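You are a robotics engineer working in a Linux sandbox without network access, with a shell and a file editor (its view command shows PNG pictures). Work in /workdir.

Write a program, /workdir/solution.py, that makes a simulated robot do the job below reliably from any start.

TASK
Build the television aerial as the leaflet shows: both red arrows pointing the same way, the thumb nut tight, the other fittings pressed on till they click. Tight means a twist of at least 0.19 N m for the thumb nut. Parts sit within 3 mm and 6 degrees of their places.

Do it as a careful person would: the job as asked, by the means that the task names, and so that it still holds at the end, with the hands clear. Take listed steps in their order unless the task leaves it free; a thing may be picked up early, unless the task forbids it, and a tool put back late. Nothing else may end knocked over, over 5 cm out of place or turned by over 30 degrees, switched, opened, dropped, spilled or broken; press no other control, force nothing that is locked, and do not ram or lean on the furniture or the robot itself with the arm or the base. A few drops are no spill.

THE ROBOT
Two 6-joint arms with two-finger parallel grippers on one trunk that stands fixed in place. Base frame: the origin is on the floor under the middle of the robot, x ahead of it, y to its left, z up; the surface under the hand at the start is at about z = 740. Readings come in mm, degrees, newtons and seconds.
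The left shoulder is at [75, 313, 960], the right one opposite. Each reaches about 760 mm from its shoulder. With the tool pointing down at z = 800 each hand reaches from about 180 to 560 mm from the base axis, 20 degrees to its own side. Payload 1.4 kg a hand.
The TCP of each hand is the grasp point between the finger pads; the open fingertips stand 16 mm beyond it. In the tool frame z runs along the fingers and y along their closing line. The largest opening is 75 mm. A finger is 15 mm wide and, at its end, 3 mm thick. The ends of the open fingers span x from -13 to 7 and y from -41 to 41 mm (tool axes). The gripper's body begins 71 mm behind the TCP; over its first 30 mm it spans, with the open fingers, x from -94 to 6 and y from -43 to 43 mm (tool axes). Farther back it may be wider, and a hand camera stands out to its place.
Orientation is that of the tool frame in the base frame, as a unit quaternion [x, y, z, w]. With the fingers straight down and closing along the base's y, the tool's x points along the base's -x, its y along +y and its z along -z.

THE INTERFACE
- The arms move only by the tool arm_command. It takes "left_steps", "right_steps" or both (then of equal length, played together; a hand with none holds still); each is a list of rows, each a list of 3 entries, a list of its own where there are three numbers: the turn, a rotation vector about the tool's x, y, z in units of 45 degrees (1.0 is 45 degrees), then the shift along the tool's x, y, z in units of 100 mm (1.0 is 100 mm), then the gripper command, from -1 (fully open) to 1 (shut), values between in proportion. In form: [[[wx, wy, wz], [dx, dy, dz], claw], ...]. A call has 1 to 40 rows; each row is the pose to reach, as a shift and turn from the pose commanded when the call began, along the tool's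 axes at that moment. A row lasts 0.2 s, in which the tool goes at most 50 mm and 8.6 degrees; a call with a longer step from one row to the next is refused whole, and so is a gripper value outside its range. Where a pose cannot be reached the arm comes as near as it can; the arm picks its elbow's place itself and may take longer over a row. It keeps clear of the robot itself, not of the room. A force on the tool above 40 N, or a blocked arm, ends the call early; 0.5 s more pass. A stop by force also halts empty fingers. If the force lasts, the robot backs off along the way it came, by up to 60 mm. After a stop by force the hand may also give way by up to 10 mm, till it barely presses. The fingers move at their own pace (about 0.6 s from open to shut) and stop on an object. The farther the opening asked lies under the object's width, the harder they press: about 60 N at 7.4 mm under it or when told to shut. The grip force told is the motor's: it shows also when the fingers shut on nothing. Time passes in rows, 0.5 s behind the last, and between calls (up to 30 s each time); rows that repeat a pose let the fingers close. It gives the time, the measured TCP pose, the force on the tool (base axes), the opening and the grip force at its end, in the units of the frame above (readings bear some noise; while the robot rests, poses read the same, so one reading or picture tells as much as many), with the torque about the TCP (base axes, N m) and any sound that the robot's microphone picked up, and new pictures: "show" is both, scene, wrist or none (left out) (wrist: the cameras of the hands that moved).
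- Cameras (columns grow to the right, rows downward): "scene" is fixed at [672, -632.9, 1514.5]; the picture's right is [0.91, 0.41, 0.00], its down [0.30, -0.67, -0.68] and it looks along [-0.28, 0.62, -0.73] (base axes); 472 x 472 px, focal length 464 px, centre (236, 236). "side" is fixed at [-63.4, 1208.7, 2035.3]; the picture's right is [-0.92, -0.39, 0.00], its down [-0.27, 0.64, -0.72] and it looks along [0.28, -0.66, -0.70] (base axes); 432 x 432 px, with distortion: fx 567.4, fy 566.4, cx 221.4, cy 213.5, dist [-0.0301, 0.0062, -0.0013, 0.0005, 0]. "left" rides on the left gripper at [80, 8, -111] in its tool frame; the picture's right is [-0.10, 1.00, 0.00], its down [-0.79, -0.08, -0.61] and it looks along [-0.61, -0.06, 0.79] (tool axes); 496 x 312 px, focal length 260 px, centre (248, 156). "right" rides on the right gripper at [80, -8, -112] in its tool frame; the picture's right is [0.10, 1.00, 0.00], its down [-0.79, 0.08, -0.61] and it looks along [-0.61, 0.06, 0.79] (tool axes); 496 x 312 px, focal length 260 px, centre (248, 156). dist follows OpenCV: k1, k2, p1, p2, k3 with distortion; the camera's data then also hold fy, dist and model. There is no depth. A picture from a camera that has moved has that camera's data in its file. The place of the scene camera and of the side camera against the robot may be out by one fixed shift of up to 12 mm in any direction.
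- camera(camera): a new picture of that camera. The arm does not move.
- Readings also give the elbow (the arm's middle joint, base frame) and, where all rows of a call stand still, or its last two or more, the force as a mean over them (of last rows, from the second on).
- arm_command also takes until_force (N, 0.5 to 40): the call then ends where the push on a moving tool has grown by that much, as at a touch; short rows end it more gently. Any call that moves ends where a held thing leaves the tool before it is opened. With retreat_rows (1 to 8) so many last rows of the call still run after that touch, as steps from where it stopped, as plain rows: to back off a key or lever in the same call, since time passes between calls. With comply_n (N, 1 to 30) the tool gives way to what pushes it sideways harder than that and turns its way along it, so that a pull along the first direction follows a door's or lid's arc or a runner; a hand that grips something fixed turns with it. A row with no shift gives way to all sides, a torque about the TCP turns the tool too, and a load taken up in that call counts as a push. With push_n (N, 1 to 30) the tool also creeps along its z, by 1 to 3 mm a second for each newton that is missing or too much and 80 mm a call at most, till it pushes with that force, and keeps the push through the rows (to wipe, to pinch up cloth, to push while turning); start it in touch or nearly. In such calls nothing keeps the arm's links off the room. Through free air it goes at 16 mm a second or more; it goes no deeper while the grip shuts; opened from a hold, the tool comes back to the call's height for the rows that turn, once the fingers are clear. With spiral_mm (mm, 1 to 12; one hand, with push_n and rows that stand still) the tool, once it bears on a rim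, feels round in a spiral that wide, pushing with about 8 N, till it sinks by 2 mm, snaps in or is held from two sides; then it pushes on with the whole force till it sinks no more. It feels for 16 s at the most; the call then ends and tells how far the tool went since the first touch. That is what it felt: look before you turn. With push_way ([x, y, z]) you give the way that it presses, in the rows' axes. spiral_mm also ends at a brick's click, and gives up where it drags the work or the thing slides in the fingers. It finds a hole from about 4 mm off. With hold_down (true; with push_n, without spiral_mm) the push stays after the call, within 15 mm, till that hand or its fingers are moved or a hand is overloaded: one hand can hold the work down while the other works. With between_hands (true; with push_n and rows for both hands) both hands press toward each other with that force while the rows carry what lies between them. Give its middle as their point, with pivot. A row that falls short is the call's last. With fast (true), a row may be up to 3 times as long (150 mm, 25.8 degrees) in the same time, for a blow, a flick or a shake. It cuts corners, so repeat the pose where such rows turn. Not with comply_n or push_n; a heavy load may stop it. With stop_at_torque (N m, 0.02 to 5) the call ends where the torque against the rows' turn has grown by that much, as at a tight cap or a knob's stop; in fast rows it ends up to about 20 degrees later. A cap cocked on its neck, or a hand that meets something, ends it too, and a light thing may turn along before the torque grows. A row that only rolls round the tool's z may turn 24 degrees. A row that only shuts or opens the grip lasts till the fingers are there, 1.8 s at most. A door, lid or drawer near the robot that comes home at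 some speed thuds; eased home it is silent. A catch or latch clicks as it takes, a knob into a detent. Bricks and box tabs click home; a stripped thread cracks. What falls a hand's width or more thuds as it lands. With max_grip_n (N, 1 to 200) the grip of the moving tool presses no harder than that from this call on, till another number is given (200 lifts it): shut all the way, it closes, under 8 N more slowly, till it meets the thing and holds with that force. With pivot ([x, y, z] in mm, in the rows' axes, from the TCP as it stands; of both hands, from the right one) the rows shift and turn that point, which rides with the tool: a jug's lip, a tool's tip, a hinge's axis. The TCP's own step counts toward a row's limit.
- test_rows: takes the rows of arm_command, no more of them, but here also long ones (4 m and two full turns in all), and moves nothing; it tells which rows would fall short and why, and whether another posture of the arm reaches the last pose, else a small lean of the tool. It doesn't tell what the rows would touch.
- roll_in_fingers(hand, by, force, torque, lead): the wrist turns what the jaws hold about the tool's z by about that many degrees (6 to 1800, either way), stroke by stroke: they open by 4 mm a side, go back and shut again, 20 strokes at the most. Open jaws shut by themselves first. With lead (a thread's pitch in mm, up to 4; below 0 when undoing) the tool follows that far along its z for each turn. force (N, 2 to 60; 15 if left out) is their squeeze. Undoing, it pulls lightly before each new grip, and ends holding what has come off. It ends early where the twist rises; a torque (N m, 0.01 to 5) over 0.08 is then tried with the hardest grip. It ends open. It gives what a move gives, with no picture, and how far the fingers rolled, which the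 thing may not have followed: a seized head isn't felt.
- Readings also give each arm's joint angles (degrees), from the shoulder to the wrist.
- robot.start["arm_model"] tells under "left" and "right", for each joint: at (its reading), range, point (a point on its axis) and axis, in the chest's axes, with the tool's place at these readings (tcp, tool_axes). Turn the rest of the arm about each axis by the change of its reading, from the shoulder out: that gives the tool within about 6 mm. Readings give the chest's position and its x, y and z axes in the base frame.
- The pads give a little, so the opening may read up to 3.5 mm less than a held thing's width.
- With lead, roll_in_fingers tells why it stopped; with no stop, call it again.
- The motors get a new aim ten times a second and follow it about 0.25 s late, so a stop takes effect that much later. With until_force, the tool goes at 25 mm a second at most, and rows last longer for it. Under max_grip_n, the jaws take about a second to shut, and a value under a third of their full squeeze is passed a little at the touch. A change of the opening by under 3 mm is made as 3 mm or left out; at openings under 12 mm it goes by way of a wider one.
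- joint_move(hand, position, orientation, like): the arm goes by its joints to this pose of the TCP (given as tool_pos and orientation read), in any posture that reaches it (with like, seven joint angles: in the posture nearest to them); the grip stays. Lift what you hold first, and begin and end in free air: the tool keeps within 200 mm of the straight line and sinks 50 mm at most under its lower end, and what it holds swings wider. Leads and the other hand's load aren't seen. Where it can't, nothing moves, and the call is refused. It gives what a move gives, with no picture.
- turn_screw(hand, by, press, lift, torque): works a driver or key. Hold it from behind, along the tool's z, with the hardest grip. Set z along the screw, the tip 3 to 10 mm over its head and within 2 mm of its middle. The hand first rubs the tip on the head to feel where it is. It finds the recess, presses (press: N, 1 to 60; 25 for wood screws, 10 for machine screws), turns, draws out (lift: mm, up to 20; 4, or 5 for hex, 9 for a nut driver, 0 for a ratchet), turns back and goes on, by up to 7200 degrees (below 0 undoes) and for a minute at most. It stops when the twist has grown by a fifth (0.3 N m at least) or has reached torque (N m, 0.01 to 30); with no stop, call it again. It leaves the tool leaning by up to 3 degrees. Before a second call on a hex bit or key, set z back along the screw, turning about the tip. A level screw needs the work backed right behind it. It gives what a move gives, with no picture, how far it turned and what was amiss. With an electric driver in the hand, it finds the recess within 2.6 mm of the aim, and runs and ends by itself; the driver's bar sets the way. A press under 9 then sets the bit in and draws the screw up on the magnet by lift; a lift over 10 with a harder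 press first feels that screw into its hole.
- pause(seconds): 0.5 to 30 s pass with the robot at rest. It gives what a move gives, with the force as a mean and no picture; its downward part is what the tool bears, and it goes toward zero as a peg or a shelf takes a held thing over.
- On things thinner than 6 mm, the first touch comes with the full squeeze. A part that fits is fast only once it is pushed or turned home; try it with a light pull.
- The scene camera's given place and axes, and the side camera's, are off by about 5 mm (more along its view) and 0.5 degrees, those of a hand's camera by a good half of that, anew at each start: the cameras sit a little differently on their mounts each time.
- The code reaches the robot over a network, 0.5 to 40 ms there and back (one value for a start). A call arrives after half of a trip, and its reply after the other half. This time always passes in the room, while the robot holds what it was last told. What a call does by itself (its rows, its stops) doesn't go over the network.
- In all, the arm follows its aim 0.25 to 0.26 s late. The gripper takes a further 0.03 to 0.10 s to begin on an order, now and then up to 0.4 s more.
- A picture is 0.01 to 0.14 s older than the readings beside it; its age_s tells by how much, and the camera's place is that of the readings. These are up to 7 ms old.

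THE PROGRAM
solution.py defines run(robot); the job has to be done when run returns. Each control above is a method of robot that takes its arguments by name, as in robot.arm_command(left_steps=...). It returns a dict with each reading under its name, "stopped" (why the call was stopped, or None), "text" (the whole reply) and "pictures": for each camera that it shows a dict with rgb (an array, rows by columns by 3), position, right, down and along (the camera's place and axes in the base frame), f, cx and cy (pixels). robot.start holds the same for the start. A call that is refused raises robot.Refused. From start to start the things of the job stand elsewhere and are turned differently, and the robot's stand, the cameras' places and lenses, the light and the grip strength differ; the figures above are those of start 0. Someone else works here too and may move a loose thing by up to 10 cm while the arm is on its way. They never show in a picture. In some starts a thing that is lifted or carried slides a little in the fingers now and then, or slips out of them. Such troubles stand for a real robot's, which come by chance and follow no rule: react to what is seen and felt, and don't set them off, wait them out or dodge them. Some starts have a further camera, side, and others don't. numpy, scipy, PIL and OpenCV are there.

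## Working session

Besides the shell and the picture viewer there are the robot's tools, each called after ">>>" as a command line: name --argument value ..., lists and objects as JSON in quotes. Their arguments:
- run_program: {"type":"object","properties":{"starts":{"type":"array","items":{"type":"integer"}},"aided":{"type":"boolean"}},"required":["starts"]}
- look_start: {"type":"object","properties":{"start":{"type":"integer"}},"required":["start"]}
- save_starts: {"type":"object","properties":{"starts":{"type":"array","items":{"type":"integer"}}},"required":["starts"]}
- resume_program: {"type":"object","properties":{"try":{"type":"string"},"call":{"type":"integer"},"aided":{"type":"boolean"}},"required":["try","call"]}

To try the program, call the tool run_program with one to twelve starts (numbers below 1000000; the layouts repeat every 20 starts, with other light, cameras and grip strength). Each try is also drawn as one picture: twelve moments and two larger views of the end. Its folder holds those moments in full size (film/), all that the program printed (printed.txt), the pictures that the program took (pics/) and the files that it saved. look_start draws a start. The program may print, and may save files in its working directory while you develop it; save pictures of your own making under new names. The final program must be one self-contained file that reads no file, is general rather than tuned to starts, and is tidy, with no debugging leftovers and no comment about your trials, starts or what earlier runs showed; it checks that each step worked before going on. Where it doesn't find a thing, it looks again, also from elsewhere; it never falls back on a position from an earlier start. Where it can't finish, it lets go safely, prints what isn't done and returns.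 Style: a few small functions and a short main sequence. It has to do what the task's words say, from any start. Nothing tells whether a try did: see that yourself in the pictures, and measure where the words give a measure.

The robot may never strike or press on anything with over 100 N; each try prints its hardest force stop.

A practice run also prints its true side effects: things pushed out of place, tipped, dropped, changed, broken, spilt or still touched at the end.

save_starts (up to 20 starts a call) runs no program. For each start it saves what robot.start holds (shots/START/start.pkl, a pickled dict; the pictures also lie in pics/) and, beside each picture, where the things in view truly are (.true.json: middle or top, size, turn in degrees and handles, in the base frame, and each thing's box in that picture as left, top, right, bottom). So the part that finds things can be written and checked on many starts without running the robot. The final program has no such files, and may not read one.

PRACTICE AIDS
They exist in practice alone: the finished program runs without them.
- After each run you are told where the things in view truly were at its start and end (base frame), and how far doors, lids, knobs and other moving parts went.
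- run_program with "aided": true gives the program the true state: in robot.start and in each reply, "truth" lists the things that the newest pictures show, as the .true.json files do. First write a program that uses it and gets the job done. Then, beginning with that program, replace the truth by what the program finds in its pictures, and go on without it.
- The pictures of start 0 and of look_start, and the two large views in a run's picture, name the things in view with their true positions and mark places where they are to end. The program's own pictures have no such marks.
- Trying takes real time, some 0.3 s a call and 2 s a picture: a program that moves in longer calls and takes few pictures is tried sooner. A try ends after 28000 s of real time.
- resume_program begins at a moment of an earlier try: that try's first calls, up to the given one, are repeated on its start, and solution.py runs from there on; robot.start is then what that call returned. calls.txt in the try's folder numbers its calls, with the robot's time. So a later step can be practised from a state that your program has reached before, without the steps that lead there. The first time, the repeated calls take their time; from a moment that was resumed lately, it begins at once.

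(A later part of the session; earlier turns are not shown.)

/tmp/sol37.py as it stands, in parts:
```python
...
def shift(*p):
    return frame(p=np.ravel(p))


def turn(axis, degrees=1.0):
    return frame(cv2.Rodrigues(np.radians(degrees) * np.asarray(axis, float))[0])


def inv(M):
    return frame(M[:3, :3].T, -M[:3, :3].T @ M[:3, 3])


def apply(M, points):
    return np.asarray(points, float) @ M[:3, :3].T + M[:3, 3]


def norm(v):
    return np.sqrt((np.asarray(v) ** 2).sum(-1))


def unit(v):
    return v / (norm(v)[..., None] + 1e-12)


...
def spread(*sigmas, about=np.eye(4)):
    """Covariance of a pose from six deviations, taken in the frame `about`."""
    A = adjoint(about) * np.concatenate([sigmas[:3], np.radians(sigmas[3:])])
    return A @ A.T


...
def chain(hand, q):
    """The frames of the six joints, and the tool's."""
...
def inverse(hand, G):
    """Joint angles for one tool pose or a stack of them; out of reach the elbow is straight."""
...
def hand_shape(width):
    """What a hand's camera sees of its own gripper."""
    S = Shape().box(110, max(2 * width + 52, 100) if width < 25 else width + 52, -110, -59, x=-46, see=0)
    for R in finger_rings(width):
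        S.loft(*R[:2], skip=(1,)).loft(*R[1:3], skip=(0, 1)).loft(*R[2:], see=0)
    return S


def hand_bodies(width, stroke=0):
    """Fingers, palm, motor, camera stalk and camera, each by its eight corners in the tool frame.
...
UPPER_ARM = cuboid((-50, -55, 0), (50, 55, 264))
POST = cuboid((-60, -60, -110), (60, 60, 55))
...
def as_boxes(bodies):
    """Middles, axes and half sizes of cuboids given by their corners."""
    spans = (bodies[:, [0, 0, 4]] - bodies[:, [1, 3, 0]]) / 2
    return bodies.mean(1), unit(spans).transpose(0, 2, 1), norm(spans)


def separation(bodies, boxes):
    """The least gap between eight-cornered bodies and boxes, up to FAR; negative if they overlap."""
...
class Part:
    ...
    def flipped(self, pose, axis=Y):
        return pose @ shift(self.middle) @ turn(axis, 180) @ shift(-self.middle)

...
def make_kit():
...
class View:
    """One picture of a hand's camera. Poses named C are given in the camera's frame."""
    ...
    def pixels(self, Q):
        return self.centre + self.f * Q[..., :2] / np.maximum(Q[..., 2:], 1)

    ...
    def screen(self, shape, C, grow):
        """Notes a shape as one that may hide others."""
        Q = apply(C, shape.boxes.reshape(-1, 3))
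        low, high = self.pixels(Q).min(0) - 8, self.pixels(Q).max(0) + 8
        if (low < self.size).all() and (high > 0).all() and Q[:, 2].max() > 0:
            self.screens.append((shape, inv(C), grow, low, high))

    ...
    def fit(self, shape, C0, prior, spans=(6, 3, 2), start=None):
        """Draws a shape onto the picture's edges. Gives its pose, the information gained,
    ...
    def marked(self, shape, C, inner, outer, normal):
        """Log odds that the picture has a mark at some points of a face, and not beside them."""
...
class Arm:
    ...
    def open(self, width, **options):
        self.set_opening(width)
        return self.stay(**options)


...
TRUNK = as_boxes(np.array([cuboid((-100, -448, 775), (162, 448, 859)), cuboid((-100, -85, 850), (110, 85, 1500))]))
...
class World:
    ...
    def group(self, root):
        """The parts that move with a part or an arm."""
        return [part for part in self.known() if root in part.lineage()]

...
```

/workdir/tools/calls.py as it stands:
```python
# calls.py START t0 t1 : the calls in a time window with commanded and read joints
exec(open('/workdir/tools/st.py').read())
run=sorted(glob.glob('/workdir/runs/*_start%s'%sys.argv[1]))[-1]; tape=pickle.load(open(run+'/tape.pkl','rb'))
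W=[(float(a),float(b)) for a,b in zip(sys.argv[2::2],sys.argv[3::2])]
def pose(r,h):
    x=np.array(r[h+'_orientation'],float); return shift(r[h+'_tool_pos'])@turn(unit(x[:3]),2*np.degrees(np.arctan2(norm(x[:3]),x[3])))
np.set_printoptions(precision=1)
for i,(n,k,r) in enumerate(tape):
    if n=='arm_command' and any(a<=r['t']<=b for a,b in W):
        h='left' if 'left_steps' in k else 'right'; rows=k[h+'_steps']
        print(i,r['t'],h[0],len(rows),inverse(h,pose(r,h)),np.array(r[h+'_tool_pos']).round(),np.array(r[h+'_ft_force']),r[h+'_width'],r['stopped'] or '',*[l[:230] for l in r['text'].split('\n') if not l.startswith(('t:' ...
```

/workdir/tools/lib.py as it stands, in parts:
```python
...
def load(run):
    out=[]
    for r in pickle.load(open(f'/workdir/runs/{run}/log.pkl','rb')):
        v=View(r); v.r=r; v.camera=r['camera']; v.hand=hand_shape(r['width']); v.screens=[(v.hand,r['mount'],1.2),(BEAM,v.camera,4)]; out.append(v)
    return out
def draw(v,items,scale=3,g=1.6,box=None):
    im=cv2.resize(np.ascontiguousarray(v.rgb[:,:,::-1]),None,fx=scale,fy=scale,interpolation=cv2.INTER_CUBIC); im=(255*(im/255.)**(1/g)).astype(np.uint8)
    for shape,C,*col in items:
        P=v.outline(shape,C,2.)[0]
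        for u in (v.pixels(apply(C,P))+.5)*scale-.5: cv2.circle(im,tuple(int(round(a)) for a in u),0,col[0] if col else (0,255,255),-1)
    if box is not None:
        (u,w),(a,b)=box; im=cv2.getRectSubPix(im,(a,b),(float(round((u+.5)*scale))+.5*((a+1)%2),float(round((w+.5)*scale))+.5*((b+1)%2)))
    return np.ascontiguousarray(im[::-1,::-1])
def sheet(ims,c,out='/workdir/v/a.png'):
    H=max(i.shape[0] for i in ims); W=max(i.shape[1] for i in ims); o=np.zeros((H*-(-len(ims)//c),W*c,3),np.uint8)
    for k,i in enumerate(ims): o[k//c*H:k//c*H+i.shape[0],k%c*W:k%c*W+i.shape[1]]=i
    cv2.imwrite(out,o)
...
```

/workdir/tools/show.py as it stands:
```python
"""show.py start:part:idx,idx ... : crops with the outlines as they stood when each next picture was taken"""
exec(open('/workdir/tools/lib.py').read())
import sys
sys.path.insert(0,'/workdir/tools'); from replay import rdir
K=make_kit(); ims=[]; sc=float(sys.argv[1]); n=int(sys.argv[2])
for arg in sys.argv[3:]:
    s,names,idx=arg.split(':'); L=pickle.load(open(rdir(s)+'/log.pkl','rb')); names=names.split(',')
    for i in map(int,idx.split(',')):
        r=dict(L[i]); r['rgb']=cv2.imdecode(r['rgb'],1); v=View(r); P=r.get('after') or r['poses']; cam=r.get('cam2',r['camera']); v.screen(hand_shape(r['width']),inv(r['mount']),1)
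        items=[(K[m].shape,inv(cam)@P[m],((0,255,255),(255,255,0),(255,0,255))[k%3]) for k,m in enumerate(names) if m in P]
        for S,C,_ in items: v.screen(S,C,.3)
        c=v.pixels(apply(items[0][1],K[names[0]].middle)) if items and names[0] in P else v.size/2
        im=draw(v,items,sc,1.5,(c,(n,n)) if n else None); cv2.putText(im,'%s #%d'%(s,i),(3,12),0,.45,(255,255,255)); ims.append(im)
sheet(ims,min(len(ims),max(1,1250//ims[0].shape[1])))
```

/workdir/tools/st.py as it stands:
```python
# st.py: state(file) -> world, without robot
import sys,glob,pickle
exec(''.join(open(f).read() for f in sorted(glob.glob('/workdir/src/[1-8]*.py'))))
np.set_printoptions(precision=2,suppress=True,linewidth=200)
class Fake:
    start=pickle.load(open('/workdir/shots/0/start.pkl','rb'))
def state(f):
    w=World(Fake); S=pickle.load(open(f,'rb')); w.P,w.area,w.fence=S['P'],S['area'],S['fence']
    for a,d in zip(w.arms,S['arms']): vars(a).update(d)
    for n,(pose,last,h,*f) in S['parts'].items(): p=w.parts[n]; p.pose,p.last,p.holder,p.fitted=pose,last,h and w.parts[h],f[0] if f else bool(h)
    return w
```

```bash
cd /workdir; ./seg 21 "plan knob" "SITS" 135 | grep -v "see #\|load #"; echo; ./seg 21 "plan blue" SITS 135 | grep -v "see #" | head -24; echo;  ./seg 22 "plan lid" SITS 135| grep -v "see #\|load #"; ./seg 22 "plan green" "SITS" 135| grep -v "see #" | head -40
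```

```text
 149.9 plan knob right final 23.2 [39.2 39.2] [26 40 103 37 -0 26] [26 62 55 63 -0 82] cpu0.1
 157.0 hold 22.8 [-0.8 0.9 2.7] [0.98 0 -1.46 0 -0.05 -0 ]
 167.5 above [-0.19 0.1 -0.44 -0.04 0.2 -0.18] [0.05 -0.12 0.1 -0.05 0.2 -0.13]
 180.6 pressed False [0.39 0.58 0.56 1.22 -0.34 0 ]
 180.6 entered [0.39 0.58 0.56 1.22 -0.34 0 ] [5.3 2.3 2.3]
 184.1 confirm True #30 foot0.86 knob0.86 [0.26 -0.12 1.7 0.19 -0.05 0 ]
 184.1 TROUBLE the knob isn't home knob(490 -42 778 y78 t1) T(492 -44 778 y-100 t0 z770)
 184.1 plan knob right final 23.2 [39.2 39.2] [22 59 64 57 -10 94] [22 59 64 57 -10 94] cpu0.1
 190.9 hold 22.4 [0.8 -0.1 0.3] [-0.54 -0.31 1.1 -0.01 0.01 -0 ]
 201.5 pressed False [-0.29 -0.63 2.58 -0.09 0.64 0 ]
 204.2 fast False [6.43 -5.36 16.32 -0.73 -1.29 -0.01] T(498 -39 792 y-101 t2 z784)
 208.5 above [-0.16 -0.41 1.39 -0.04 -0.1 0.27] [0.07 0.03 0.26 -0.25 0.07 0.35]
 210.9 rim [-0.06 -0.28 9.38] -> [0.24 -0.09 10.25] [-0.1 -0.1 2.1]
 220.6 wiped [0.84 0.37 4.4 -0.43 -0.23 -0 ] [1.2 0 0 ]
 232.8 pressed False [0.23 0.28 2.05 -1.05 -0.01 -0 ]
 232.8 entered [0.23 0.28 2.05 -1.05 -0.01 -0 ] [-3.4 -1.1 2 ]
 235.8 confirm True #35 foot0.80 knob0.76 [0.22 -0.07 1.53 -0.27 0.34 0 ]
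 235.8 TROUBLE the knob isn't home knob(490 -43 778 y78 t0) T(492 -44 778 y-100 t0 z770)
 235.8 plan knob right final 23.2 [39.2 39.2] [29 61 57 62 10 86] [29 61 57 62 10 86] cpu0.1
 242.9 hold 22.8 [-2 -0.5 -0.1] [0.12 0.12 -0.17 -0.03 0.03 0 ]
 248.2 ! right None ['heard: snap'] False [1.6 1.2 15 ] 22.8
 249.5 pressed True [1.56 0.91 0.79 0.17 0.74 -0 ]
 252.3 confirm True #38 foot0.87 knob0.90 [-0.01 -0.05 0.55 0.14 -0.17 0 ]
 252.3 SITS knob(490 -43 777 y79 t1) T(492 -44 776 y-101 t0 z768) [-0.01 -0.05 0.55 0.14 -0.17 0 ]

1053.9 plan blue left final 14 [30 30] [24 30 120 23 -18 -64] [-20 42 68 51 -3 -9] cpu0.1
1066.0 hold 13.2 [0 -0.5 0 ] [0 0.15 -0.05 0.05 -0 0 ]
1068.4 load #145 blue0.73 [0.15 0.32 0.76 -0.83 -0.65 -0.16] 13.2
1074.0 load #146 foot0.83 mast0.68 boom0.81 blue0.78 [0.17 1.16 -3.05 0.71 -0.68 -0.14] 13.2 E[3.1 -1.1 -0.7]
1075.5 load #147 foot0.78 mast0.63 boom0.80 blue0.75 [0.18 1.3 -3.23 0.7 -0.62 -0.15] 13.2 E[2.4 -1.3 -1 ]
1078.7 above [-0.04 -0.23 -1.86 0.13 -0.23 0.45] [-0.07 0.24 -0.84 0.74 -0.07 0.42]
1081.0 rim [-0.29 1.64 4.68] -> [-0.35 0.5 5.79] [-0.4 0 0.4]
1093.8 wiped [1.87 1.85 6.52 0.86 -0.46 -0.09] [-1.8 0.7 1.6]
1093.8 rim [1.87 1.85 6.52] -> [1.87 1.89 6.45] [-1.8 0.7 1.6]
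1096.2 load #148 foot0.84 mast0.62 boom0.79 blue0.76 [0.13 0.38 -2.47 0.56 -0.52 -0.2 ] 13.2 E[1.8 -0.4 0.3]
1097.6 above [-0.18 0.42 1.09 0.22 -0.06 -0.14] [-0.05 0.2 -0.14 0.17 -0.08 -0.17]
1105.8 wiped [-0.75 1.82 6.16 0.76 0.12 0.47] [-3.1 1.2 1.6]
1105.8 rim [-0.75 1.82 6.16] -> [-0.75 1.71 6.28] [-3.1 1.2 1.6]
1115.4 wiped [0.06 1.32 5.27 0.68 -0.17 0.19] [0.7 -0.8 2.9]
1117.8 load #149 foot0.82 mast0.67 boom0.80 blue0.76 [0.14 0.41 -2.5 0.59 -0.54 -0.22] 13.2 E[1.6 -0.3 -0.5]
1120.7 above [-0.12 -0.31 -0.3 -0.13 -0.03 -0.14] [-0.03 -0.07 0.07 -0.12 -0.1 -0.15]
1130.1 wiped [0.88 1.42 5.41 0.78 0.03 0.08] [3.4 -1.2 2.1]
1139.8 wiped [-1.05 0.77 5.65 0.91 -0.16 -0.07] [-2 1.6 1.5]
1142.3 load #150 foot0.81 mast0.63 boom0.80 blue0.78 [0.15 0.49 -2.57 0.59 -0.56 -0.24] 13.2 E[2.3 -1  -0.2]
1143.7 above [-0.22 0.05 0.58 0.11 -0.04 -0.04] [-0.04 0.16 -0.15 0.12 -0.04 -0.07]
1151.8 wiped [0.24 -0.93 5.53 0.36 -0.2 0.39] [-0.9 -1.4 3.3]
1162.5 wiped [1.07 2.81 5.96 0.9 0.07 -0.16] [1.2 -0.5 1.8]
1164.9 load #151 foot0.83 mast0.70 boom0.79 blue0.76 [0.16 0.53 -2.65 0.55 -0.57 -0.25] 13.2 E[1.7 -0.6 -0.1]
1166.6 above [0.06 0.3 0.6 0.18 -0.24 0.18] [-0.08 0.2 -0.23 0.24 -0.16 0.17]

 755.0 plan lid right final 47.8 [63.8 63.8] [8 32 117 23 2 8] [37 37 71 63 -6 -28] cpu0.0
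 763.3 hold 47.0 [0.7 0.6 0.7] [1.37 -0 1.05 -0 -0.2 0 ]
 774.9 above [-0.09 -0.39 2.01 0.15 0.31 -0.16] [-0.03 0.46 -0.29 0.18 -0.02 -0.2 ]
 787.6 pressed False [-0.82 -0.89 0.13 -0.63 -1.19 0.1 ]
 787.6 entered [-0.82 -0.89 0.13 -0.63 -1.19 0.1 ] [0 -0.1 3.3]
 790.5 confirm True #104 foot0.64 boom0.74 dipo0.53 lid0.80 [-0.11 0.13 0.25 -0.38 0.18 0.2 ]
 790.5 TROUBLE the lid isn't home lid(402 -50 897 y66 t1) T(403 -49 898 y65 t0 z891)
 790.5 plan lid right final 47.8 [63.8 63.8] [35 27 87 49 -11 -29] [35 27 87 49 -11 -29] cpu0.0
 797.8 hold 46.8 [3.1 1 0.1] [-0.4 -0 0.2 -0 -0.14 -0 ]
 805.8 ! right None ['heard: snap'] False [-0.1 -0.7 18.7] 46.8
 807.2 pressed True [0.31 0.21 -0.03 -1.57 2.2 0.02]
 810.0 confirm True #107 foot0.70 boom0.78 dipo0.51 lid0.84 [-0.11 0.06 -1.41 -0.29 0.27 -0.08]
 810.0 SITS lid(402 -50 896 y65 t1) T(403 -49 897 y65 t0 z890) [-0.11 0.06 -1.41 -0.29 0.27 -0.08]
1046.5 plan green left ('stage' array([508 462 750]) np.float64(1.0)) 20 [36 36] [18 35 117 -5 -3 -5] [39 69 64 55 41
1056.1 hold 19.0 [-1.5 -0.9 -0.1] [-2.88 -0 1.02 -0 0.24 0 ]
1058.7 load #141 gree0.72 [0.39 0.13 -1.69 0.04 2.89 -0.24] 19.0
1064.8 load #142 gree0.50 [0.31 0.09 -2.24 0.04 2.76 -0.33] 19.0
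1081.0 examine True green(508 462 760 y121 t0) T(511 459 760 y121 t180 z748) #144 q0.64 lead1.24 odds-0.4 n2
1081.0 plan green left final 14 [30 30] [20 58 67 45 -2 -10] [-20 47 59 65 1 4] cpu0.1
1089.3 hold 13.4 [0.8 0.3 0.6] [0 2.66 -1.93 0.67 -0 -0 ]
1092.0 load #147 gree0.47 [0.13 -0.99 -0.27 -1.14 -0.4 0.31] 13.4
1096.5 load #148 foot0.90 mast0.65 boom0.74 gree0.42 [0.02 -1.59 -0.79 -1.5 -0.14 0.08] 13.4 E[1.1 -1.1 -1.1]
1098.2 load #149 foot0.87 mast0.66 boom0.73 gree0.41 [-0.04 -1.67 -0.97 -1.44 0.1 -0.01] 13.4 E[1.2 -0.9 -1.1]
1099.6 above [-0.17 0.2 0.68 0.08 0.13 -0.06] [-0.03 -0.09 0.31 -0.31 -0.14 -0.07]
1102.0 rim [0.08 -0.68 5.28] -> [0.11 -0.15 6 ] [3.2 -0.7 3.9]
1114.8 wiped [-0.78 -3.85 6.23 -0.95 -0.02 0.08] [6.2 -2.8 3.1]
1114.8 rim [-0.78 -3.85 6.23] -> [-0.79 -3.81 6.31] [6.2 -2.8 3.1]
1117.3 load #150 foot0.88 mast0.68 boom0.72 gree0.47 [-0.03 -1.27 -0.56 -1.41 0.17 -0.09] 13.4 E[0.7 -0.3 -1.7]
1119.0 above [0.19 0.22 -2.76 0.2 -0.04 0.22] [-0.01 -0.2 -0.27 0.28 0.09 0.2 ]
1127.3 wiped [0.35 -4.69 5.98 -1.36 -0.38 -0.36] [4.8 -0.2 2 ]
1127.3 rim [0.35 -4.69 5.98] -> [0.35 -4.55 6.19] [4.8 -0.2 2 ]
1139.2 wiped [-0.64 -1.42 5.83 -0.52 -0.04 -0.13] [-2.3 0.2 1 ]
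1141.7 load #151 foot0.90 mast0.67 boom0.73 gree0.50 [-0.08 -1.24 -0.54 -1.29 0.3 -0.14] 13.4 E[1.5 -1.1 -0.8]
1143.7 above [0.31 0.27 -0.71 0.05 0.07 -0.01] [-0.06 0.01 -0.17 0.11 -0.07 -0.06]
1152.7 wiped [1.59 -1.59 5.7 -0.72 -0.13 -0.01] [-1.9 1.3 1.2]
1163.5 wiped [-1.43 -4.56 6.1 -1.18 -0.14 -0.01] [2.4 -1.1 1.5]
1166.0 load #152 foot0.89 mast0.66 boom0.73 gree0.47 [-0.09 -1.26 -0.65 -1.12 0.31 -0.21] 13.4 E[1.5 -0.8 -1.5]
1167.7 above [0.09 -0.01 -1.16 -0.02 -0.07 0.13] [0.01 0.04 -0.34 0.32 0.09 0.13]
1175.8 wiped [0.73 -2.08 6.13 -0.62 -0.02 -0.23] [5.8 -1.2 2.3]
1190.0 wiped [2.31 -8.98 7.2 -2.07 -0.3 -0.37] [-1.6 1.8 -0.7]
1192.9 load #153 foot0.91 mast0.67 boom0.74 gree0.44 [-0.1 -1.56 -0.76 -1.56 0.34 -0.26] 13.4 E[1.4 -0.6 -1.2]
1194.6 load #154 foot0.89 mast0.69 boom0.73 gree0.45 [-0.1 -1.72 -0.86 -1.64 0.39 -0.28] 13.4 E[1.3 -1.3 -1.9]
1196.1 load #155 foot0.88 mast0.70 boom0.73 gree0.49 [-0.14 -1.77 -0.94 -1.69 0.42 -0.31] 13.4 E[1.3 -0.9 -1.8]
1198.6 above [0 -0.4 0.94 -0.15 -0.18 -0.02] [0.07 0.1 0.03 0.02 0.18 0.02]
1206.9 wiped [1.74 1.35 5.64 -0.31 -0.44 0.23] [-0.1 -0.2 1.8]
1219.8 wiped [-0.33 -5.93 5.55 -1.02 -0.41 -0.03] [3.3 0 2.3]
1219.8 TROUBLE the green doesn't go in green(494 140 888 y65 t0) T(494 139 889 y66 t178 z874)
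1225.0 load #156 foot0.62 gree0.54 [-0.14 -1.93 -1.1 -1.9 0.43 -0.31] 13.4
1241.8 examine True green(380 231 752 y60 t180) T(383 231 752 y60 t178 z738) #158 q0.70 lead1.78 odds2.6 n2
1241.8 plan green left ('stage' array([332 257 753]) np.float64(0.0)) 20 [36 36] [7 53 94 53 24 -49] [-27 25 140 12 -
1253.1 TROUBLE the green isn't where it was green(380 231 752 y60 t180) T(338 255 752 y60 t180 z740)
1262.0 examine False green:none T(338 255 752 y60 t180 z740) #161 None
1271.8 examine True green(336 256 752 y60 t180) T(338 255 752 y60 t180 z740) #164 q0.70 lead2.12 odds3.4 n2
```

```bash
cd /workdir; python tools/calls.py 26 766 804 | cut -c1-150; python tools/calls.py 21 170 181 | cut -c1-120; python tools/show.py .8 0 26:reflector:91,92,93 22:green:138,143,144
```

```text
342 767.0 r 7 [ 31.   20.1  80.4  71.7 -15.  -31.9] [356. -98. 979.] [ 1.5  2.1 12.1] 14.7 
343 769.0 r 7 [ 31.2  20.   80.5  71.8 -14.7 -32. ] [356. -98. 979.] [ 1.1  2.8 11. ] 14.7 
344 771.0 r 7 [ 31.2  23.8  75.5  76.5 -14.3 -32.5] [357. -98. 978.] [-1.   0.2 -3.7] 14.7 
345 775.8 r 18 [14.9 35.7 85.6 54.8  2.8 16.6] [ 434. -195.  855.] [-5.2 -1.   1.7] 8.8 
346 777.2 r 4 [15.  35.7 85.6 54.8  2.8 16.6] [ 434. -195.  855.] [-2.3 -0.3  2.1] 8.8 
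347 778.9 r 5 [11.4 41.3 70.9 73.4 -2.7 27.9] [ 428. -197.  887.] [-0.5 -0.5 -0.7] 8.8 
348 785.7 r 20 [  -0.5   29.5   90.9   66.6  -25.3 -105. ] [ 433. -271.  875.] [ 1.8  0.1 -0.5] 8.8 
349 789.6 r 3 [  -2.3   25.4   89.5   72.2  -25.  -107.1] [ 425. -282.  907.] [-1.3  0.8 -1.2] 8.8 
350 797.0 r 26 [ -7.8  45.2  70.7  74.8 -19.7  51.6] [ 455. -265.  883.] [-0.5  0.6  2.6] 8.8 
351 798.3 r 4 [ -7.8  45.2  70.7  74.8 -19.7  51.6] [ 455. -265.  883.] [-1.5  0.9  3.8] 8.8 
352 799.5 r 3 [ -8.1  45.6  70.3  75.5 -19.9  51. ] [ 453. -266.  882.] [1.3 0.8 4.8] 8.8 
353 800.8 r 4 [ -8.1  45.6  70.4  75.5 -19.9  51. ] [ 453. -266.  882.] [1.6 1.7 3.7] 8.8 
354 802.0 r 3 [ -8.   45.6  70.4  75.  -20.3  51.9] [ 456. -265.  882.] [-0.4 -0.1  5.7] 8.8 
355 803.4 r 4 [ -8.   45.6  70.4  75.  -20.3  51.9] [ 456. -265.  882.] [0.5 0.5 5.4] 8.8 
66 171.4 r 5 [26.  60.5 57.2 59.3 -0.1 84.1] [492. -40. 789.] [-1.4 -0.5  2.1] 22.8 
67 172.7 r 4 [26.1 60.6 57.4 59.1  0.1 84. ] [492. -40. 787.] [ 0.2 -1.1  6.4] 22.8 
68 174.0 r 4 [26.2 60.5 57.8 58.8  0.2 84.1] [491. -40. 786.] [ 0.5  1.5 11.7] 22.8 
69 175.3 r 4 [26.1 60.6 57.9 58.6  0.2 83.9] [491. -40. 785.] [-2.8 -1.6 12.6] 22.8 
70 176.7 r 4 [26.1 60.3 58.4 58.1  0.3 83.7] [492. -41. 785.] [ 0.9 -0.2 16.1] 22.8 
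71 178.0 r 4 [26.1 59.9 59.3 57.3  0.4 83.7] [491. -41. 784.] [ 0.2  0.4 16.9] 22.8 
72 179.3 r 4 [26.1 59.9 59.5 57.1  0.4 83.7] [491. -41. 784.] [-2.7 -1.1 18.7] 22.8 
73 180.6 r 4 [26.1 59.1 59.8 56.9 -0.1 83.7] [492. -39. 789.] [5.3 2.3 2.3] 22.8 
```

View /workdir/v/a.png

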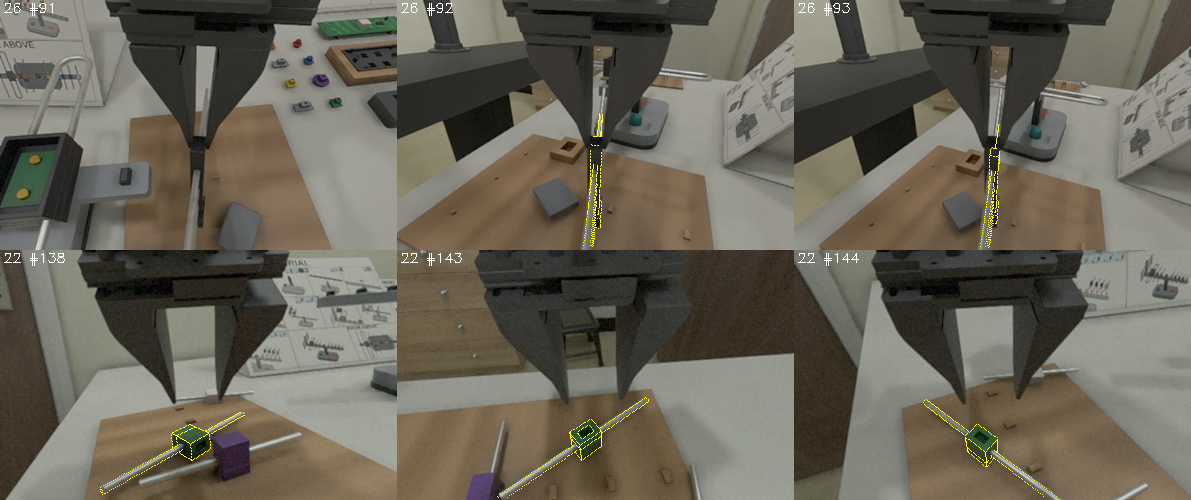

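```bash
cd /workdir; cat > /tmp/c.py <<'EOF'
exec(open('/workdir/tools/lib.py').read())
K=make_kit(); L=pickle.load(open('/workdir/runs/037_start22/log.pkl','rb')); p=K['green']; ims=[]
for i in (137,138,139,140,143,144,145,146,157,158,163,164):
    r=dict(L[i]); P=r.get('after') or r['poses']
    if 'green' not in P: continue
    r['rgb']=cv2.imdecode(r['rgb'],1); v=View(r); v.screen(hand_shape(r['width']),inv(r['mount']),1.2); C=inv(r['cam2'])@P['green']
    o=[]
    for D in (C,p.flipped(C)):
        D2,H,q,n=v.fit(p.shape,D,np.linalg.inv(spread(3,3,3,2,2,2)),(4,3,2))
        o.append('q%.2f n%d %s'%(q,n,np.array([v.marked(p.shape,D,*c) for c in p.cues]).round(1)))
    print(i,'up%.1f d%d'%(P['green'][2,2],norm(C[:3,3])),*o)
    ims.append(draw(v,[(p.shape,C)],4,1.8,(v.pixels(apply(C,p.middle)),(200,200))))
sheet(ims,6)
EOF
python /tmp/c.py; ./lg 22 5000 150 | grep "examine.*green" | head -3
```

```text
137 up-0.0 d181 q0.73 n143 [ 0.  0. -0.] q0.55 n159 [1.  0.5 0. ]
138 up-0.0 d185 q0.69 n142 [ 0. -1.  0.] q0.61 n157 [ 1.  0. -1.]
139 up-0.0 d206 q0.55 n114 [ 0. -1.  0.] q0.50 n127 [ 0.6  0.  -1. ]
140 up0.0 d181 q0.55 n131 [ 0. -1.  0.] q0.46 n147 [-0.9  0.   0. ]
143 up-1.0 d165 q0.61 n157 [1.  0.  0.5] q0.68 n140 [ 0. -1.  0.]
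144 up1.0 d182 q0.61 n139 [0 0 0] q0.65 n155 [ 1.  0. -1.]
145 up1.0 d195 q0.70 n107 [0 0 0] q0.69 n121 [1. 0. 0.]
146 up1.0 d172 q0.64 n122 [0 0 0] q0.63 n137 [1. 0. 0.]
157 up-1.0 d165 q0.72 n141 [1. 0. 0.] q0.70 n127 [0 0 0]
158 up-1.0 d163 q0.71 n144 [ 1.  -0.4  0. ] q0.65 n129 [ 0.  0. -1.]
163 up-1.0 d164 q0.72 n148 [1. 0. 0.] q0.71 n133 [0 0 0]
164 up-1.0 d163 q0.67 n162 [1.  0.  0.4] q0.62 n146 [ 0. -1.  0.]
1046.5 examine True green(478 446 755 y-113 t90) T(480 442 755 y24 t90 z748) #138 q0.65 lead1.01 odds-3.0 n3
1081.0 examine True green(508 462 760 y121 t0) T(511 459 760 y121 t180 z748) #144 q0.64 lead1.24 odds-0.4 n2
1241.8 examine True green(380 231 752 y60 t180) T(383 231 752 y60 t178 z738) #158 q0.70 lead1.78 odds2.6 n2
```

View /workdir/v/a.png

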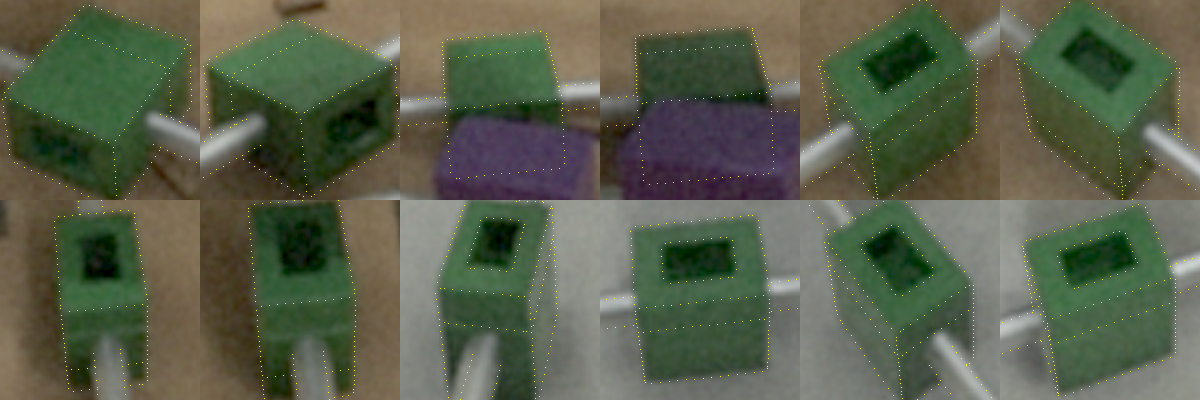

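```bash
cd /workdir; for p in knob nut; do cat runs/03[67]*/log.txt | grep "examine True $p" | sed 's/.*\(t[0-9]*\)) T.* \(t[0-9]*\) z.*odds/\1 \2 /' | tr '\n' '|'; echo; done;  cat runs/03[67]*/log.txt | grep "examine True \(red\|ora\|yel\|gre\|blu\|pur\|whi\)" | sed 's/.*True \(.\).*\(t[0-9]*\)) T.* \(t[0-9]*\) z.*odds/\1 \2 \3 /' | tr '\n' '|'; echo; ./seg 23 "plan boom" SITS 140 | grep -v "load #" | head -20; ./seg 28 "plan mast" "SITS" 140 | grep -B3 -A2 TROUB;  ./seg 21 "plan white" "SITS" 140 | grep -B4 -A2 TROUB; ./seg 22 "plan blue" "SITS" 140 | grep -B3 -A2 TROUB
```

```text
t31 t32 2.0 n2|t0 t0 1.0 n1|t0 t0 1.0 n1|t0 t0 1.0 n1|t0 t0 1.0 n1|t33 t33 2.0 n2|t31 t32 2.0 n2|t0 t0 1.0 n1|t0 t0 1.0 n1|t0 t0 1.0 n1|t90 t90 2.0 n3|t0 t0 1.0 n1|t90 t90 2.0 n2|t0 t0 2.0 n2|t27 t26 2.0 n2|t0 t0 0.2 n1|
t0 t0 2.0 n2|t0 t0 2.0 n2|t0 t0 2.0 n2|t91 t0 0.0 n3|t0 t0 1.0 n1|t0 t0 2.0 n2|t0 t0 2.0 n2|t0 t0 1.0 n1|t0 t0 1.0 n1|t0 t0 2.0 n2|t0 t0 2.0 n2|t0 t0 2.0 n2|t0 t0 1.0 n1|
r t90 t90 5.5 n3|r t0 t0 1.8 n1|o t0 t0 1.0 n1|y t90 t90 2.1 n2|y t1 t0 5.8 n3|g t90 t90 3.7 n3|g t0 t0 0.2 n1|b t0 t0 2.0 n2|b t0 t0 0.5 n3|p t0 t0 2.5 n2|w t90 t90 2.7 n3|w t90 t90 4.7 n2|w t0 t0 1.7 n1|r t0 t0 2.4 n3|o t0 t0 0.9 n2|y t0 t0 1.9 n2|g t0 t0 1.0 n2|b t90 t90 1.4 n2|b t90 t90 3.1 n2|b t90 t90 3.1 n2|b t0 t0 1.9 n1|p t180 t0 1.1 n3|p t0 t0 0.9 n2|w t90 t90 5.8 n3|w t0 t0 1.9 n1|r t0 t0 2.8 n1|o t0 t0 0.4 n1|y t0 t0 1.0 n1|g t90 t90 5.4 n2|g t90 t90 3.3 n2|g t0 t0 2.2 n1|b t0 t0 1.0 n1|p t0 t0 0.7 n1|w t74 t73 2.5 n2|w t0 t0 3.0 n1|r t90 t90 1.3 n2|r t0 t0 2.4 n2|o t0 t0 1.4 n1|y t0 t0 2.0 n2|g t0 t0 2.9 n1|b t0 t0 0.8 n2|p t0 t0 1.7 n1|w t90 t90 4.3 n3|w t91 t90 3.4 n2|w t0 t0 1.0 n1|r t0 t0 0.9 n3|o t0 t0 2.3 n3|y t0 t0 2.4 n1|g t90 t90 -3.0 n3|g t0 t180 -0.4 n2|g t180 t178 2.6 n2|g t180 t180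 3.4 n2|g t90 t90 3.5 n2|g t0 t0 1.3 n2|b t180 t0 3.6 n3|b t0 t0 1.5 n2|p t0 t0 0.9 n2|w t90 t90 5.7 n3|w t0 t0 2.4 n1|r t0 t0 0.8 n1|o t0 t0 2.5 n1|y t90 t90 4.8 n2|y t90 t90 4.5 n2|y t0 t0 1.0 n1|g t0 t0 0.5 n2|b t0 t0 0.5 n1|p t0 t0 1.4 n1|w t0 t0 3.0 n1|r t0 t0 3.1 n2|o t0 t0 3.6 n3|y t1 t0 1.0 n3|g t0 t0 1.9 n2|b t0 t0 0.8 n2|p t0 t0 0.4 n1|w t67 t67 4.3 n3|
 206.6 plan boom left final 22 [38 38] [-65 33 117 22 5 28] [-46 42 71 70 -10 -99] cpu0.2
 216.7 see #32 foot0.69 boom0.80
 217.8 ! left None [] True [-0.6 0.4 0.3] 38.0
 219.2 see #33 foot0.68 boom0.81
 220.0 ! left None [] True [0.8 -0.4 0.2] 38.0
 222.1 ! left None [] True [-0.4 0.7 -0.3] 38.0
 227.0 TROUBLE the fingers have missed the boom boom(212 -3 750 y-93 t0) T(214 -3 749 y-93 t0 z740)
 228.6 examine True boom(212 -3 750 y-93 t0) T(214 -3 749 y-93 t0 z740) #34 q0.78 lead1.69 odds0.0 n1
 228.6 plan boom left final 22 [38 38] [-67 40 105 35 -0 26] [-41 40 75 66 0 -95] cpu0.1
 232.1 see #35 foot0.72 boom0.77
 233.3 ! left None [] True [-0.3 -0.4 0.9] 38.0
 234.6 see #36 foot0.71 boom0.77
 235.5 ! left None [] True [0.2 -0.1 0.5] 38.0
 237.6 ! left None [] True [1 0.4 -0.2] 38.0
 241.5 ! left None [] True [0.6 -0.3 -0.2] 38.0
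 242.8 TROUBLE the fingers have missed the boom boom(212 -2 750 y-93 t0) T(214 -3 749 y-93 t0 z740)
 247.5 examine True boom(213 -2 750 y-93 t0) T(214 -3 749 y-93 t0 z740) #37 q0.77 lead2.01 odds0.0 n1
 247.5 plan boom left final 22 [38 38] [-64 42 102 40 6 29] [-42 33 86 54 -0 -96] cpu0.1
 251.1 see #38 foot0.72 boom0.73
 252.5 see #39 foot0.64 boom0.67
1247.6 plan white left ('stage' array([414 292 742]) np.float64(1.0)) 20 [36 36] [11 64 66 11 -17 -18] [19 49 100 43 31 -
1250.9 TROUBLE the white isn't where it was white(652 456 747 y99 t90) T(653 455 748 y-50 t90 z736)
1255.2 examine True white(653 458 747 y117 t91) T(653 455 748 y-50 t90 z736) #165 q0.62 lead2.32 odds3.4 n2
1255.2 plan white left ('stage' array([414 292 742]) np.float64(1.0)) 20 [36 36] [10 66 61 15 -21 -22] [19 49 100 43 31 -
1389.0 plan blue left ('stage' array([376 249 753]) np.float64(0.0)) 20 [36 36] [19 58 83 69 -9 15] [-21 24 148 -25 -33 -
1395.6 see #186 blue0.56
1397.2 TROUBLE the blue isn't where it was blue(312 425 760 y-178 t179) T(317 422 760 y2 t0 z748)
1406.2 examine True blue(313 424 760 y3 t0) T(317 422 760 y2 t0 z748) #189 q0.63 lead2.14 odds1.5 n2
1406.2 plan blue left final 14 [30 30] [29 23 131 21 -9 -63] [-16 48 58 66 2 9] cpu0.1
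```

```bash
cd /workdir; python tools/calls.py 23 217 223 | cut -c1-420 | head -3; ./lg 22 5000 150 | grep "examine.*blue"; grep -l "examine True purple.*t180" runs/03[67]*/log.txt; grep -h "examine True purple.*t180" runs/03[67]*/log.txt;  cat > /tmp/c.py <<'EOF'
exec(open('/workdir/tools/lib.py').read())
import sys
K=make_kit(); ims=[]
for a in sys.argv[1:]:
  d,n,idx=a.split(':'); L=pickle.load(open('/workdir/runs/%s/log.pkl'%d,'rb')); p=K[n]
  for i in map(int,idx.split(',')):
    r=dict(L[i]); P=r.get('after') or r['poses']
    if n not in P: P=L[i+1]['after']
    r['rgb']=cv2.imdecode(r['rgb'],1); v=View(r); v.screen(hand_shape(r['width']),inv(r['mount']),1.2); C=inv(r['cam2'])@P[n]
    o=[]
    for D in (C,p.flipped(C)):
        D2,H,q,m=v.fit(p.shape,D,np.linalg.inv(spread(3,3,3,2,2,2)),(4,3,2))
        o.append('q%.2f n%d %s'%(q,m,np.array([v.marked(p.shape,D,*c) for c in p.cues]).round(1)))
    print(i,'up%.1f d%d'%(P[n][2,2],norm(C[:3,3])),*o)
    ims.append(draw(v,[(p.shape,C)],4,1.8,(v.pixels(apply(C,p.middle)),(200,200))))
sheet(ims,6)
EOF
python /tmp/c.py 037_start22:blue:183,184,185,186,187,188
```

```text
81 217.8 l 4 [-64.6  26.8 116.5  27.    4.   26.3] [211.   0. 790.] [-0.6  0.4  0.3] 38.0  left hand out of reach, approached as far as the arm can: row 2 (row 2: the arm would meet the robot's body; short by 5.0 mm and 0.0 degrees)
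82 219.2 l 4 [-64.6  26.8 116.5  27.    4.   26.3] [211.   0. 790.] [0.4 1.4 0.1] 38.0 
84 220.0 l 7 [-64.6  26.8 116.5  27.    4.   26.3] [211.   0. 790.] [ 0.8 -0.4  0.2] 38.0  left hand out of reach, approached as far as the arm can: row 1 (row 1: the arm would meet the robot's body; short by 12.0 mm and 2.0 degrees)
1389.0 examine True blue(313 426 760 y-178 t180) T(317 422 760 y2 t0 z748) #185 q0.67 lead2.33 odds3.6 n3
1406.2 examine True blue(313 424 760 y3 t0) T(317 422 760 y2 t0 z748) #189 q0.63 lead2.14 odds1.5 n2
runs/036_start25/log.txt
1145.8 examine True purple(394 324 760 y-5 t180) T(396 323 760 y-5 t0 z748) #153 q0.63 lead1.38 odds1.1 n3
183 up-1.0 d166 q0.66 n138 [-1.   0.  -0.3] q0.61 n124 [ 0. -1.  0.]
184 up-1.0 d164 q0.59 n142 [-1.  0.  0.] q0.65 n126 [0 0 0]
185 up-1.0 d169 q0.66 n155 [ 0.3 -0.3  0. ] q0.62 n139 [ 0.  0. -1.]
186 up-1.0 d183 q0.59 n103 [-1.  0.  0.] q0.69 n90 [0 0 0]
187 up-1.0 d155 q0.48 n103 [-1.  0.  0.] q0.55 n87 [0 0 0]
188 up1.0 d185 q0.57 n86 [0 0 0] q0.50 n102 [-1.  0.  0.]
```

View /workdir/v/a.png

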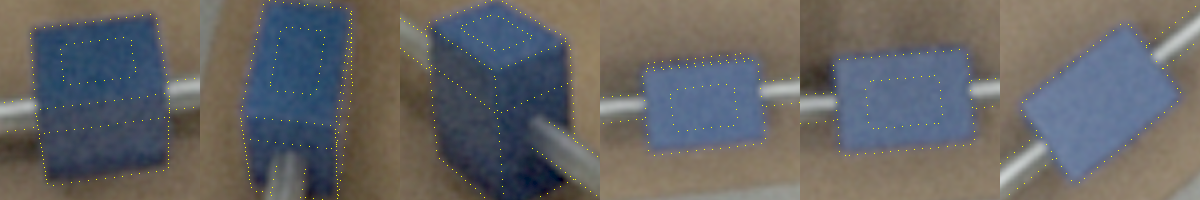

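```bash
cd /workdir; cat > /tmp/s.py <<'EOF'
exec(open('/workdir/tools/st.py').read())
import re
def pose(r,h):
    x=np.array(r[h+'_orientation'],float); return shift(r[h+'_tool_pos'])@turn(unit(x[:3]),2*np.degrees(np.arctan2(norm(x[:3]),x[3])))
for f in sorted(glob.glob('/workdir/runs/03[67]*/tape.pkl')):
    near=[]
    for n,k,r in pickle.load(open(f,'rb')):
        if n!='arm_command': continue
        h='left' if 'left_steps' in k else 'right'; G=pose(r,h); q=inverse(h,G); H=apply(G,hand_bodies(r[h+'_width']))
        F=chain(h,q); own=as_boxes(np.array([apply(F[0], POST), apply(F[1], UPPER_ARM)]))
        s=[separation(H[[i]],TRUNK) for i in range(10)]; o=separation(H,own)
        m=re.search(r'\(row \d+: ([^)]*)\)',r['text'])
        if m: print(f[14:25],r['t'],h[0],q.round(),round(r[h+'_width']),'sep',round(min(s),1),np.argmin(s),'own',round(o),m.group(1)[:70])
        else: near.append((round(min(s),1),int(np.argmin(s))))
    print(f[14:25],'free min',sorted(near)[:3])
EOF
python /tmp/s.py | sed 's/np.float64//g' | awk '!/036.*(limit|elbow|straight|far)/' | cut -c1-170 | head -50
```

```text
036_start20 198.1 l [-33.  54.  38.  88.   0. -68.] 21 sep 40.0 0 own 40 joint 4 at its end (1 is at the shoulder
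036_start20 227.0 l [-24.  47.  46.  88.   7. -60.] 21 sep 40.0 0 own 40 joint 4 at its end (1 is at the shoulder
036_start20 229.5 l [-24.  45.  51.  88.   6. -56.] 21 sep 40.0 0 own 40 joint 4 at its end (1 is at the shoulder
036_start20 265.6 l [-26.  48.  44.  88.  -2. -66.] 21 sep 40.0 0 own 40 joint 4 at its end (1 is at the shoulder
036_start20 331.2 l [-28.  50.  42.  87.  -1. -70.] 21 sep 40.0 0 own 40 joint 4 at its end (1 is at the shoulder
036_start20 free min [((16.6), 9), ((27.0), 9), ((30.6), 9)]
036_start21 273.0 l [-24.  56.  34.  88.   0. -94.] 21 sep 40.0 0 own 40 joint 4 at its end (1 is at the shoulder
036_start21 free min [(40.0, 0), (40.0, 0), (40.0, 0)]
036_start22 free min [((11.9), 9), ((12.8), 9), ((15.6), 9)]
036_start23 196.9 l [-67.  33. 103.  43.  -1.  24.] 38 sep 3.6 6 own 40 the arm would meet the robot's body; short by 3.0 mm and 1.0 degrees
036_start23 207.0 l [-65.  30. 117.  22.   4.  26.] 38 sep 0.2 6 own 40 the arm would meet the robot's body; short by 3.0 mm and 0.0 degrees
036_start23 free min [((-0.4), 6), ((-0.2), 6), ((0.2), 6)]
036_start24 340.9 l [-57.  16. 142.  10.   2.  34.] 38 sep -0.6 6 own 40 the arm would meet the robot's body; short by 4.0 mm and 0.0 degrees
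036_start24 free min [((-3.7), 6), ((-0.6), 6), ((-0.1), 6)]
036_start25 free min [((11.2), 9), ((18.9), 6), ((19.8), 6)]
037_start20 free min [(40.0, 0), (40.0, 0), (40.0, 0)]
037_start21 free min [((24.8), 9), ((37.5), 9), (40.0, 0)]
037_start22 free min [((8.0), 9), ((8.3), 9), ((12.5), 9)]
037_start23 217.8 l [-65.  27. 116.  27.   4.  26.] 38 sep 1.0 6 own 40 the arm would meet the robot's body; short by 5.0 mm and 0.0 degrees
037_start23 220.0 l [-65.  27. 116.  27.   4.  26.] 38 sep 1.0 6 own 40 the arm would meet the robot's body; short by 12.0 mm and 2.0 degrees
037_start23 222.1 l [-65.  27. 116.  27.   4.  26.] 38 sep 1.0 6 own 40 the arm would meet the robot's body; short by 14.0 mm and 2.0 degrees
037_start23 233.3 l [-67.  34. 103.  42.  -1.  24.] 38 sep 1.0 6 own 40 the arm would meet the robot's body; short by 12.0 mm and 0.0 degrees
037_start23 235.5 l [-67.  34. 103.  42.  -1.  24.] 38 sep 1.0 6 own 40 the arm would meet the robot's body; short by 8.0 mm and 1.0 degrees
037_start23 237.6 l [-67.  34. 103.  42.  -1.  24.] 38 sep 0.9 6 own 40 the arm would meet the robot's body; short by 6.0 mm and 1.0 degrees
037_start23 241.5 l [-67.  34. 103.  42.  -1.  24.] 38 sep 1.2 6 own 40 the arm would meet the robot's body; short by 15.0 mm and 1.0 degrees
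037_start23 free min [((-3.6), 6), ((0.9), 6), ((1.0), 6)]
037_start26 free min [((7.0), 6), ((9.3), 6), ((10.7), 6)]
037_start27 free min [((16.4), 6), ((17.0), 6), ((21.3), 6)]
037_start28 free min [((1.3), 6), ((2.6), 6), ((3.2), 6)]
```

```bash
cd /workdir; python tools/calls.py 21 190 203 223 233 242 250 | cut -c1-110; cat runs/03[67]*/log.txt | awk '/ plan /{p=$3} /heard: snap/{gsub(/[\[\]]/," "); a[p]=a[p]" "int($(NF-1)+.5)} END{for(k in a) print k,a[k]}'
```

```text
79 190.0 r 5 [ 22.1  58.7  63.1  55.9 -12.   95.4] [493. -40. 792.] [-0.8  0.1  0.9] 38.9 
80 190.9 r 1 [ 22.1  58.7  63.4  55.5 -12.1  95.4] [492. -41. 790.] [ 0.8 -0.1  0.3] 22.4 
81 192.3 r 4 [ 22.1  58.9  63.5  55.5 -11.6  95.4] [492. -42. 788.] [-1.8 -0.8  7.9] 22.4 
82 193.6 r 4 [ 22.1  59.   63.4  55.6 -11.6  95.4] [492. -42. 787.] [-1.9 -0.1 10.6] 22.4 
83 194.9 r 4 [ 22.1  59.1  63.2  55.7 -11.3  95.5] [492. -43. 786.] [-0.4 -0.5 13. ] 22.4 
84 196.3 r 4 [ 22.2  59.3  63.   56.  -11.1  95.4] [492. -43. 786.] [-1.1 -0.6 13.4] 22.4 
85 197.6 r 4 [ 22.1  59.5  62.7  56.1 -11.1  95.5] [493. -43. 785.] [-0.7 -1.5 16.8] 22.4 
86 198.9 r 4 [ 22.2  59.6  62.6  56.2 -10.9  95.3] [492. -43. 785.] [-0.8 -0.8 19.9] 22.4 
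87 200.2 r 4 [ 22.2  59.5  63.   55.9 -10.8  95.2] [492. -43. 784.] [-2.  -0.9 21.9] 22.4 
88 201.5 r 4 [ 22.1  58.5  63.6  55.5 -11.7  95.3] [493. -41. 791.] [-2.  -0.8  0.3] 22.4 
89 202.9 r 4 [ 22.   57.4  62.6  55.7 -13.1  95.1] [498. -36. 806.] [ 3.3  1.  -2.1] 22.4 
99 223.5 r 4 [ 22.1  57.9  65.4  53.8 -11.7  95.5] [492. -42. 788.] [ 1.4 -0.2  8.5] 22.4 
100 224.8 r 4 [ 22.1  57.7  65.9  53.4 -11.5  95.6] [492. -43. 787.] [ 0.2  1.2 11.5] 22.4 
101 226.1 r 4 [ 22.1  57.8  65.9  53.4 -11.2  95.7] [491. -43. 787.] [-1.   0.1 11.3] 22.4 
102 227.4 r 4 [ 22.1  57.7  66.1  53.3 -11.1  96. ] [491. -44. 786.] [-1.6  0.8 14. ] 22.4 
103 228.8 r 4 [ 22.   57.6  66.4  53.1 -11.1  96.2] [492. -44. 786.] [-2.4 -1.6 15.9] 22.4 
104 230.2 r 4 [ 22.1  57.5  66.8  52.8 -10.9  96.4] [492. -45. 785.] [-0.7  1.  19.6] 22.4 
105 231.5 r 4 [ 22.2  57.4  67.2  52.4 -10.8  96.6] [490. -44. 784.] [ 0.4  0.9 22. ] 22.4 
106 232.8 r 4 [ 22.3  56.9  66.9  52.6 -11.5  96.4] [492. -41. 790.] [-3.4 -1.1  2. ] 22.4 
112 242.0 r 5 [28.8 60.5 55.7 61.2  8.2 87.1] [493. -39. 790.] [-1.5 -0.4 -0.4] 39.3 
113 242.9 r 1 [28.9 60.4 56.  61.1  8.2 87.2] [492. -40. 790.] [-2.  -0.5 -0.1] 22.8 
114 244.2 r 4 [28.9 60.7 55.9 61.   8.3 86.9] [492. -40. 788.] [0.6 0.7 9.4] 22.8 
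115 245.5 r 4 [28.9 61.  55.6 61.3  8.4 86.9] [492. -40. 787.] [-0.5 -1.9 10.2] 22.8 
116 246.9 r 4 [29.  60.8 56.1 60.8  8.4 86.8] [491. -39. 786.] [ 1.6  0.6 14.3] 22.8 
117 248.2 r 4 [29.1 61.1 55.8 61.   8.4 86.7] [490. -38. 785.] [ 1.6  1.2 15. ] 22.8  heard: snap
118 249.5 r 4 [29.1 60.9 55.4 61.4  8.4 86.8] [491. -38. 789.] [0.2 0.  1.1] 22.8 
orange  11 15 14 14 13 15 15
purple  14 12 13 15 14 14 16
reflector  15 15 14 15 15 14 13 12
red  15 12 15 13 14 13 15
lid  15 11 11 10 19 10 9
white  13 14 14 16 14 14 12
yellow  16 14 15 14 15 14 16
dipole  15 16 18 17 17 15 17 17 16 16 16
knob  15 14 12 14 2 11 16 15 1 13 13 12 16
mast  16 14 14 14 16 17 13 14 12 16 14 14 15
blue  12 15 15 15 11 14 14
green  15 15 15 13 14 11 5
```

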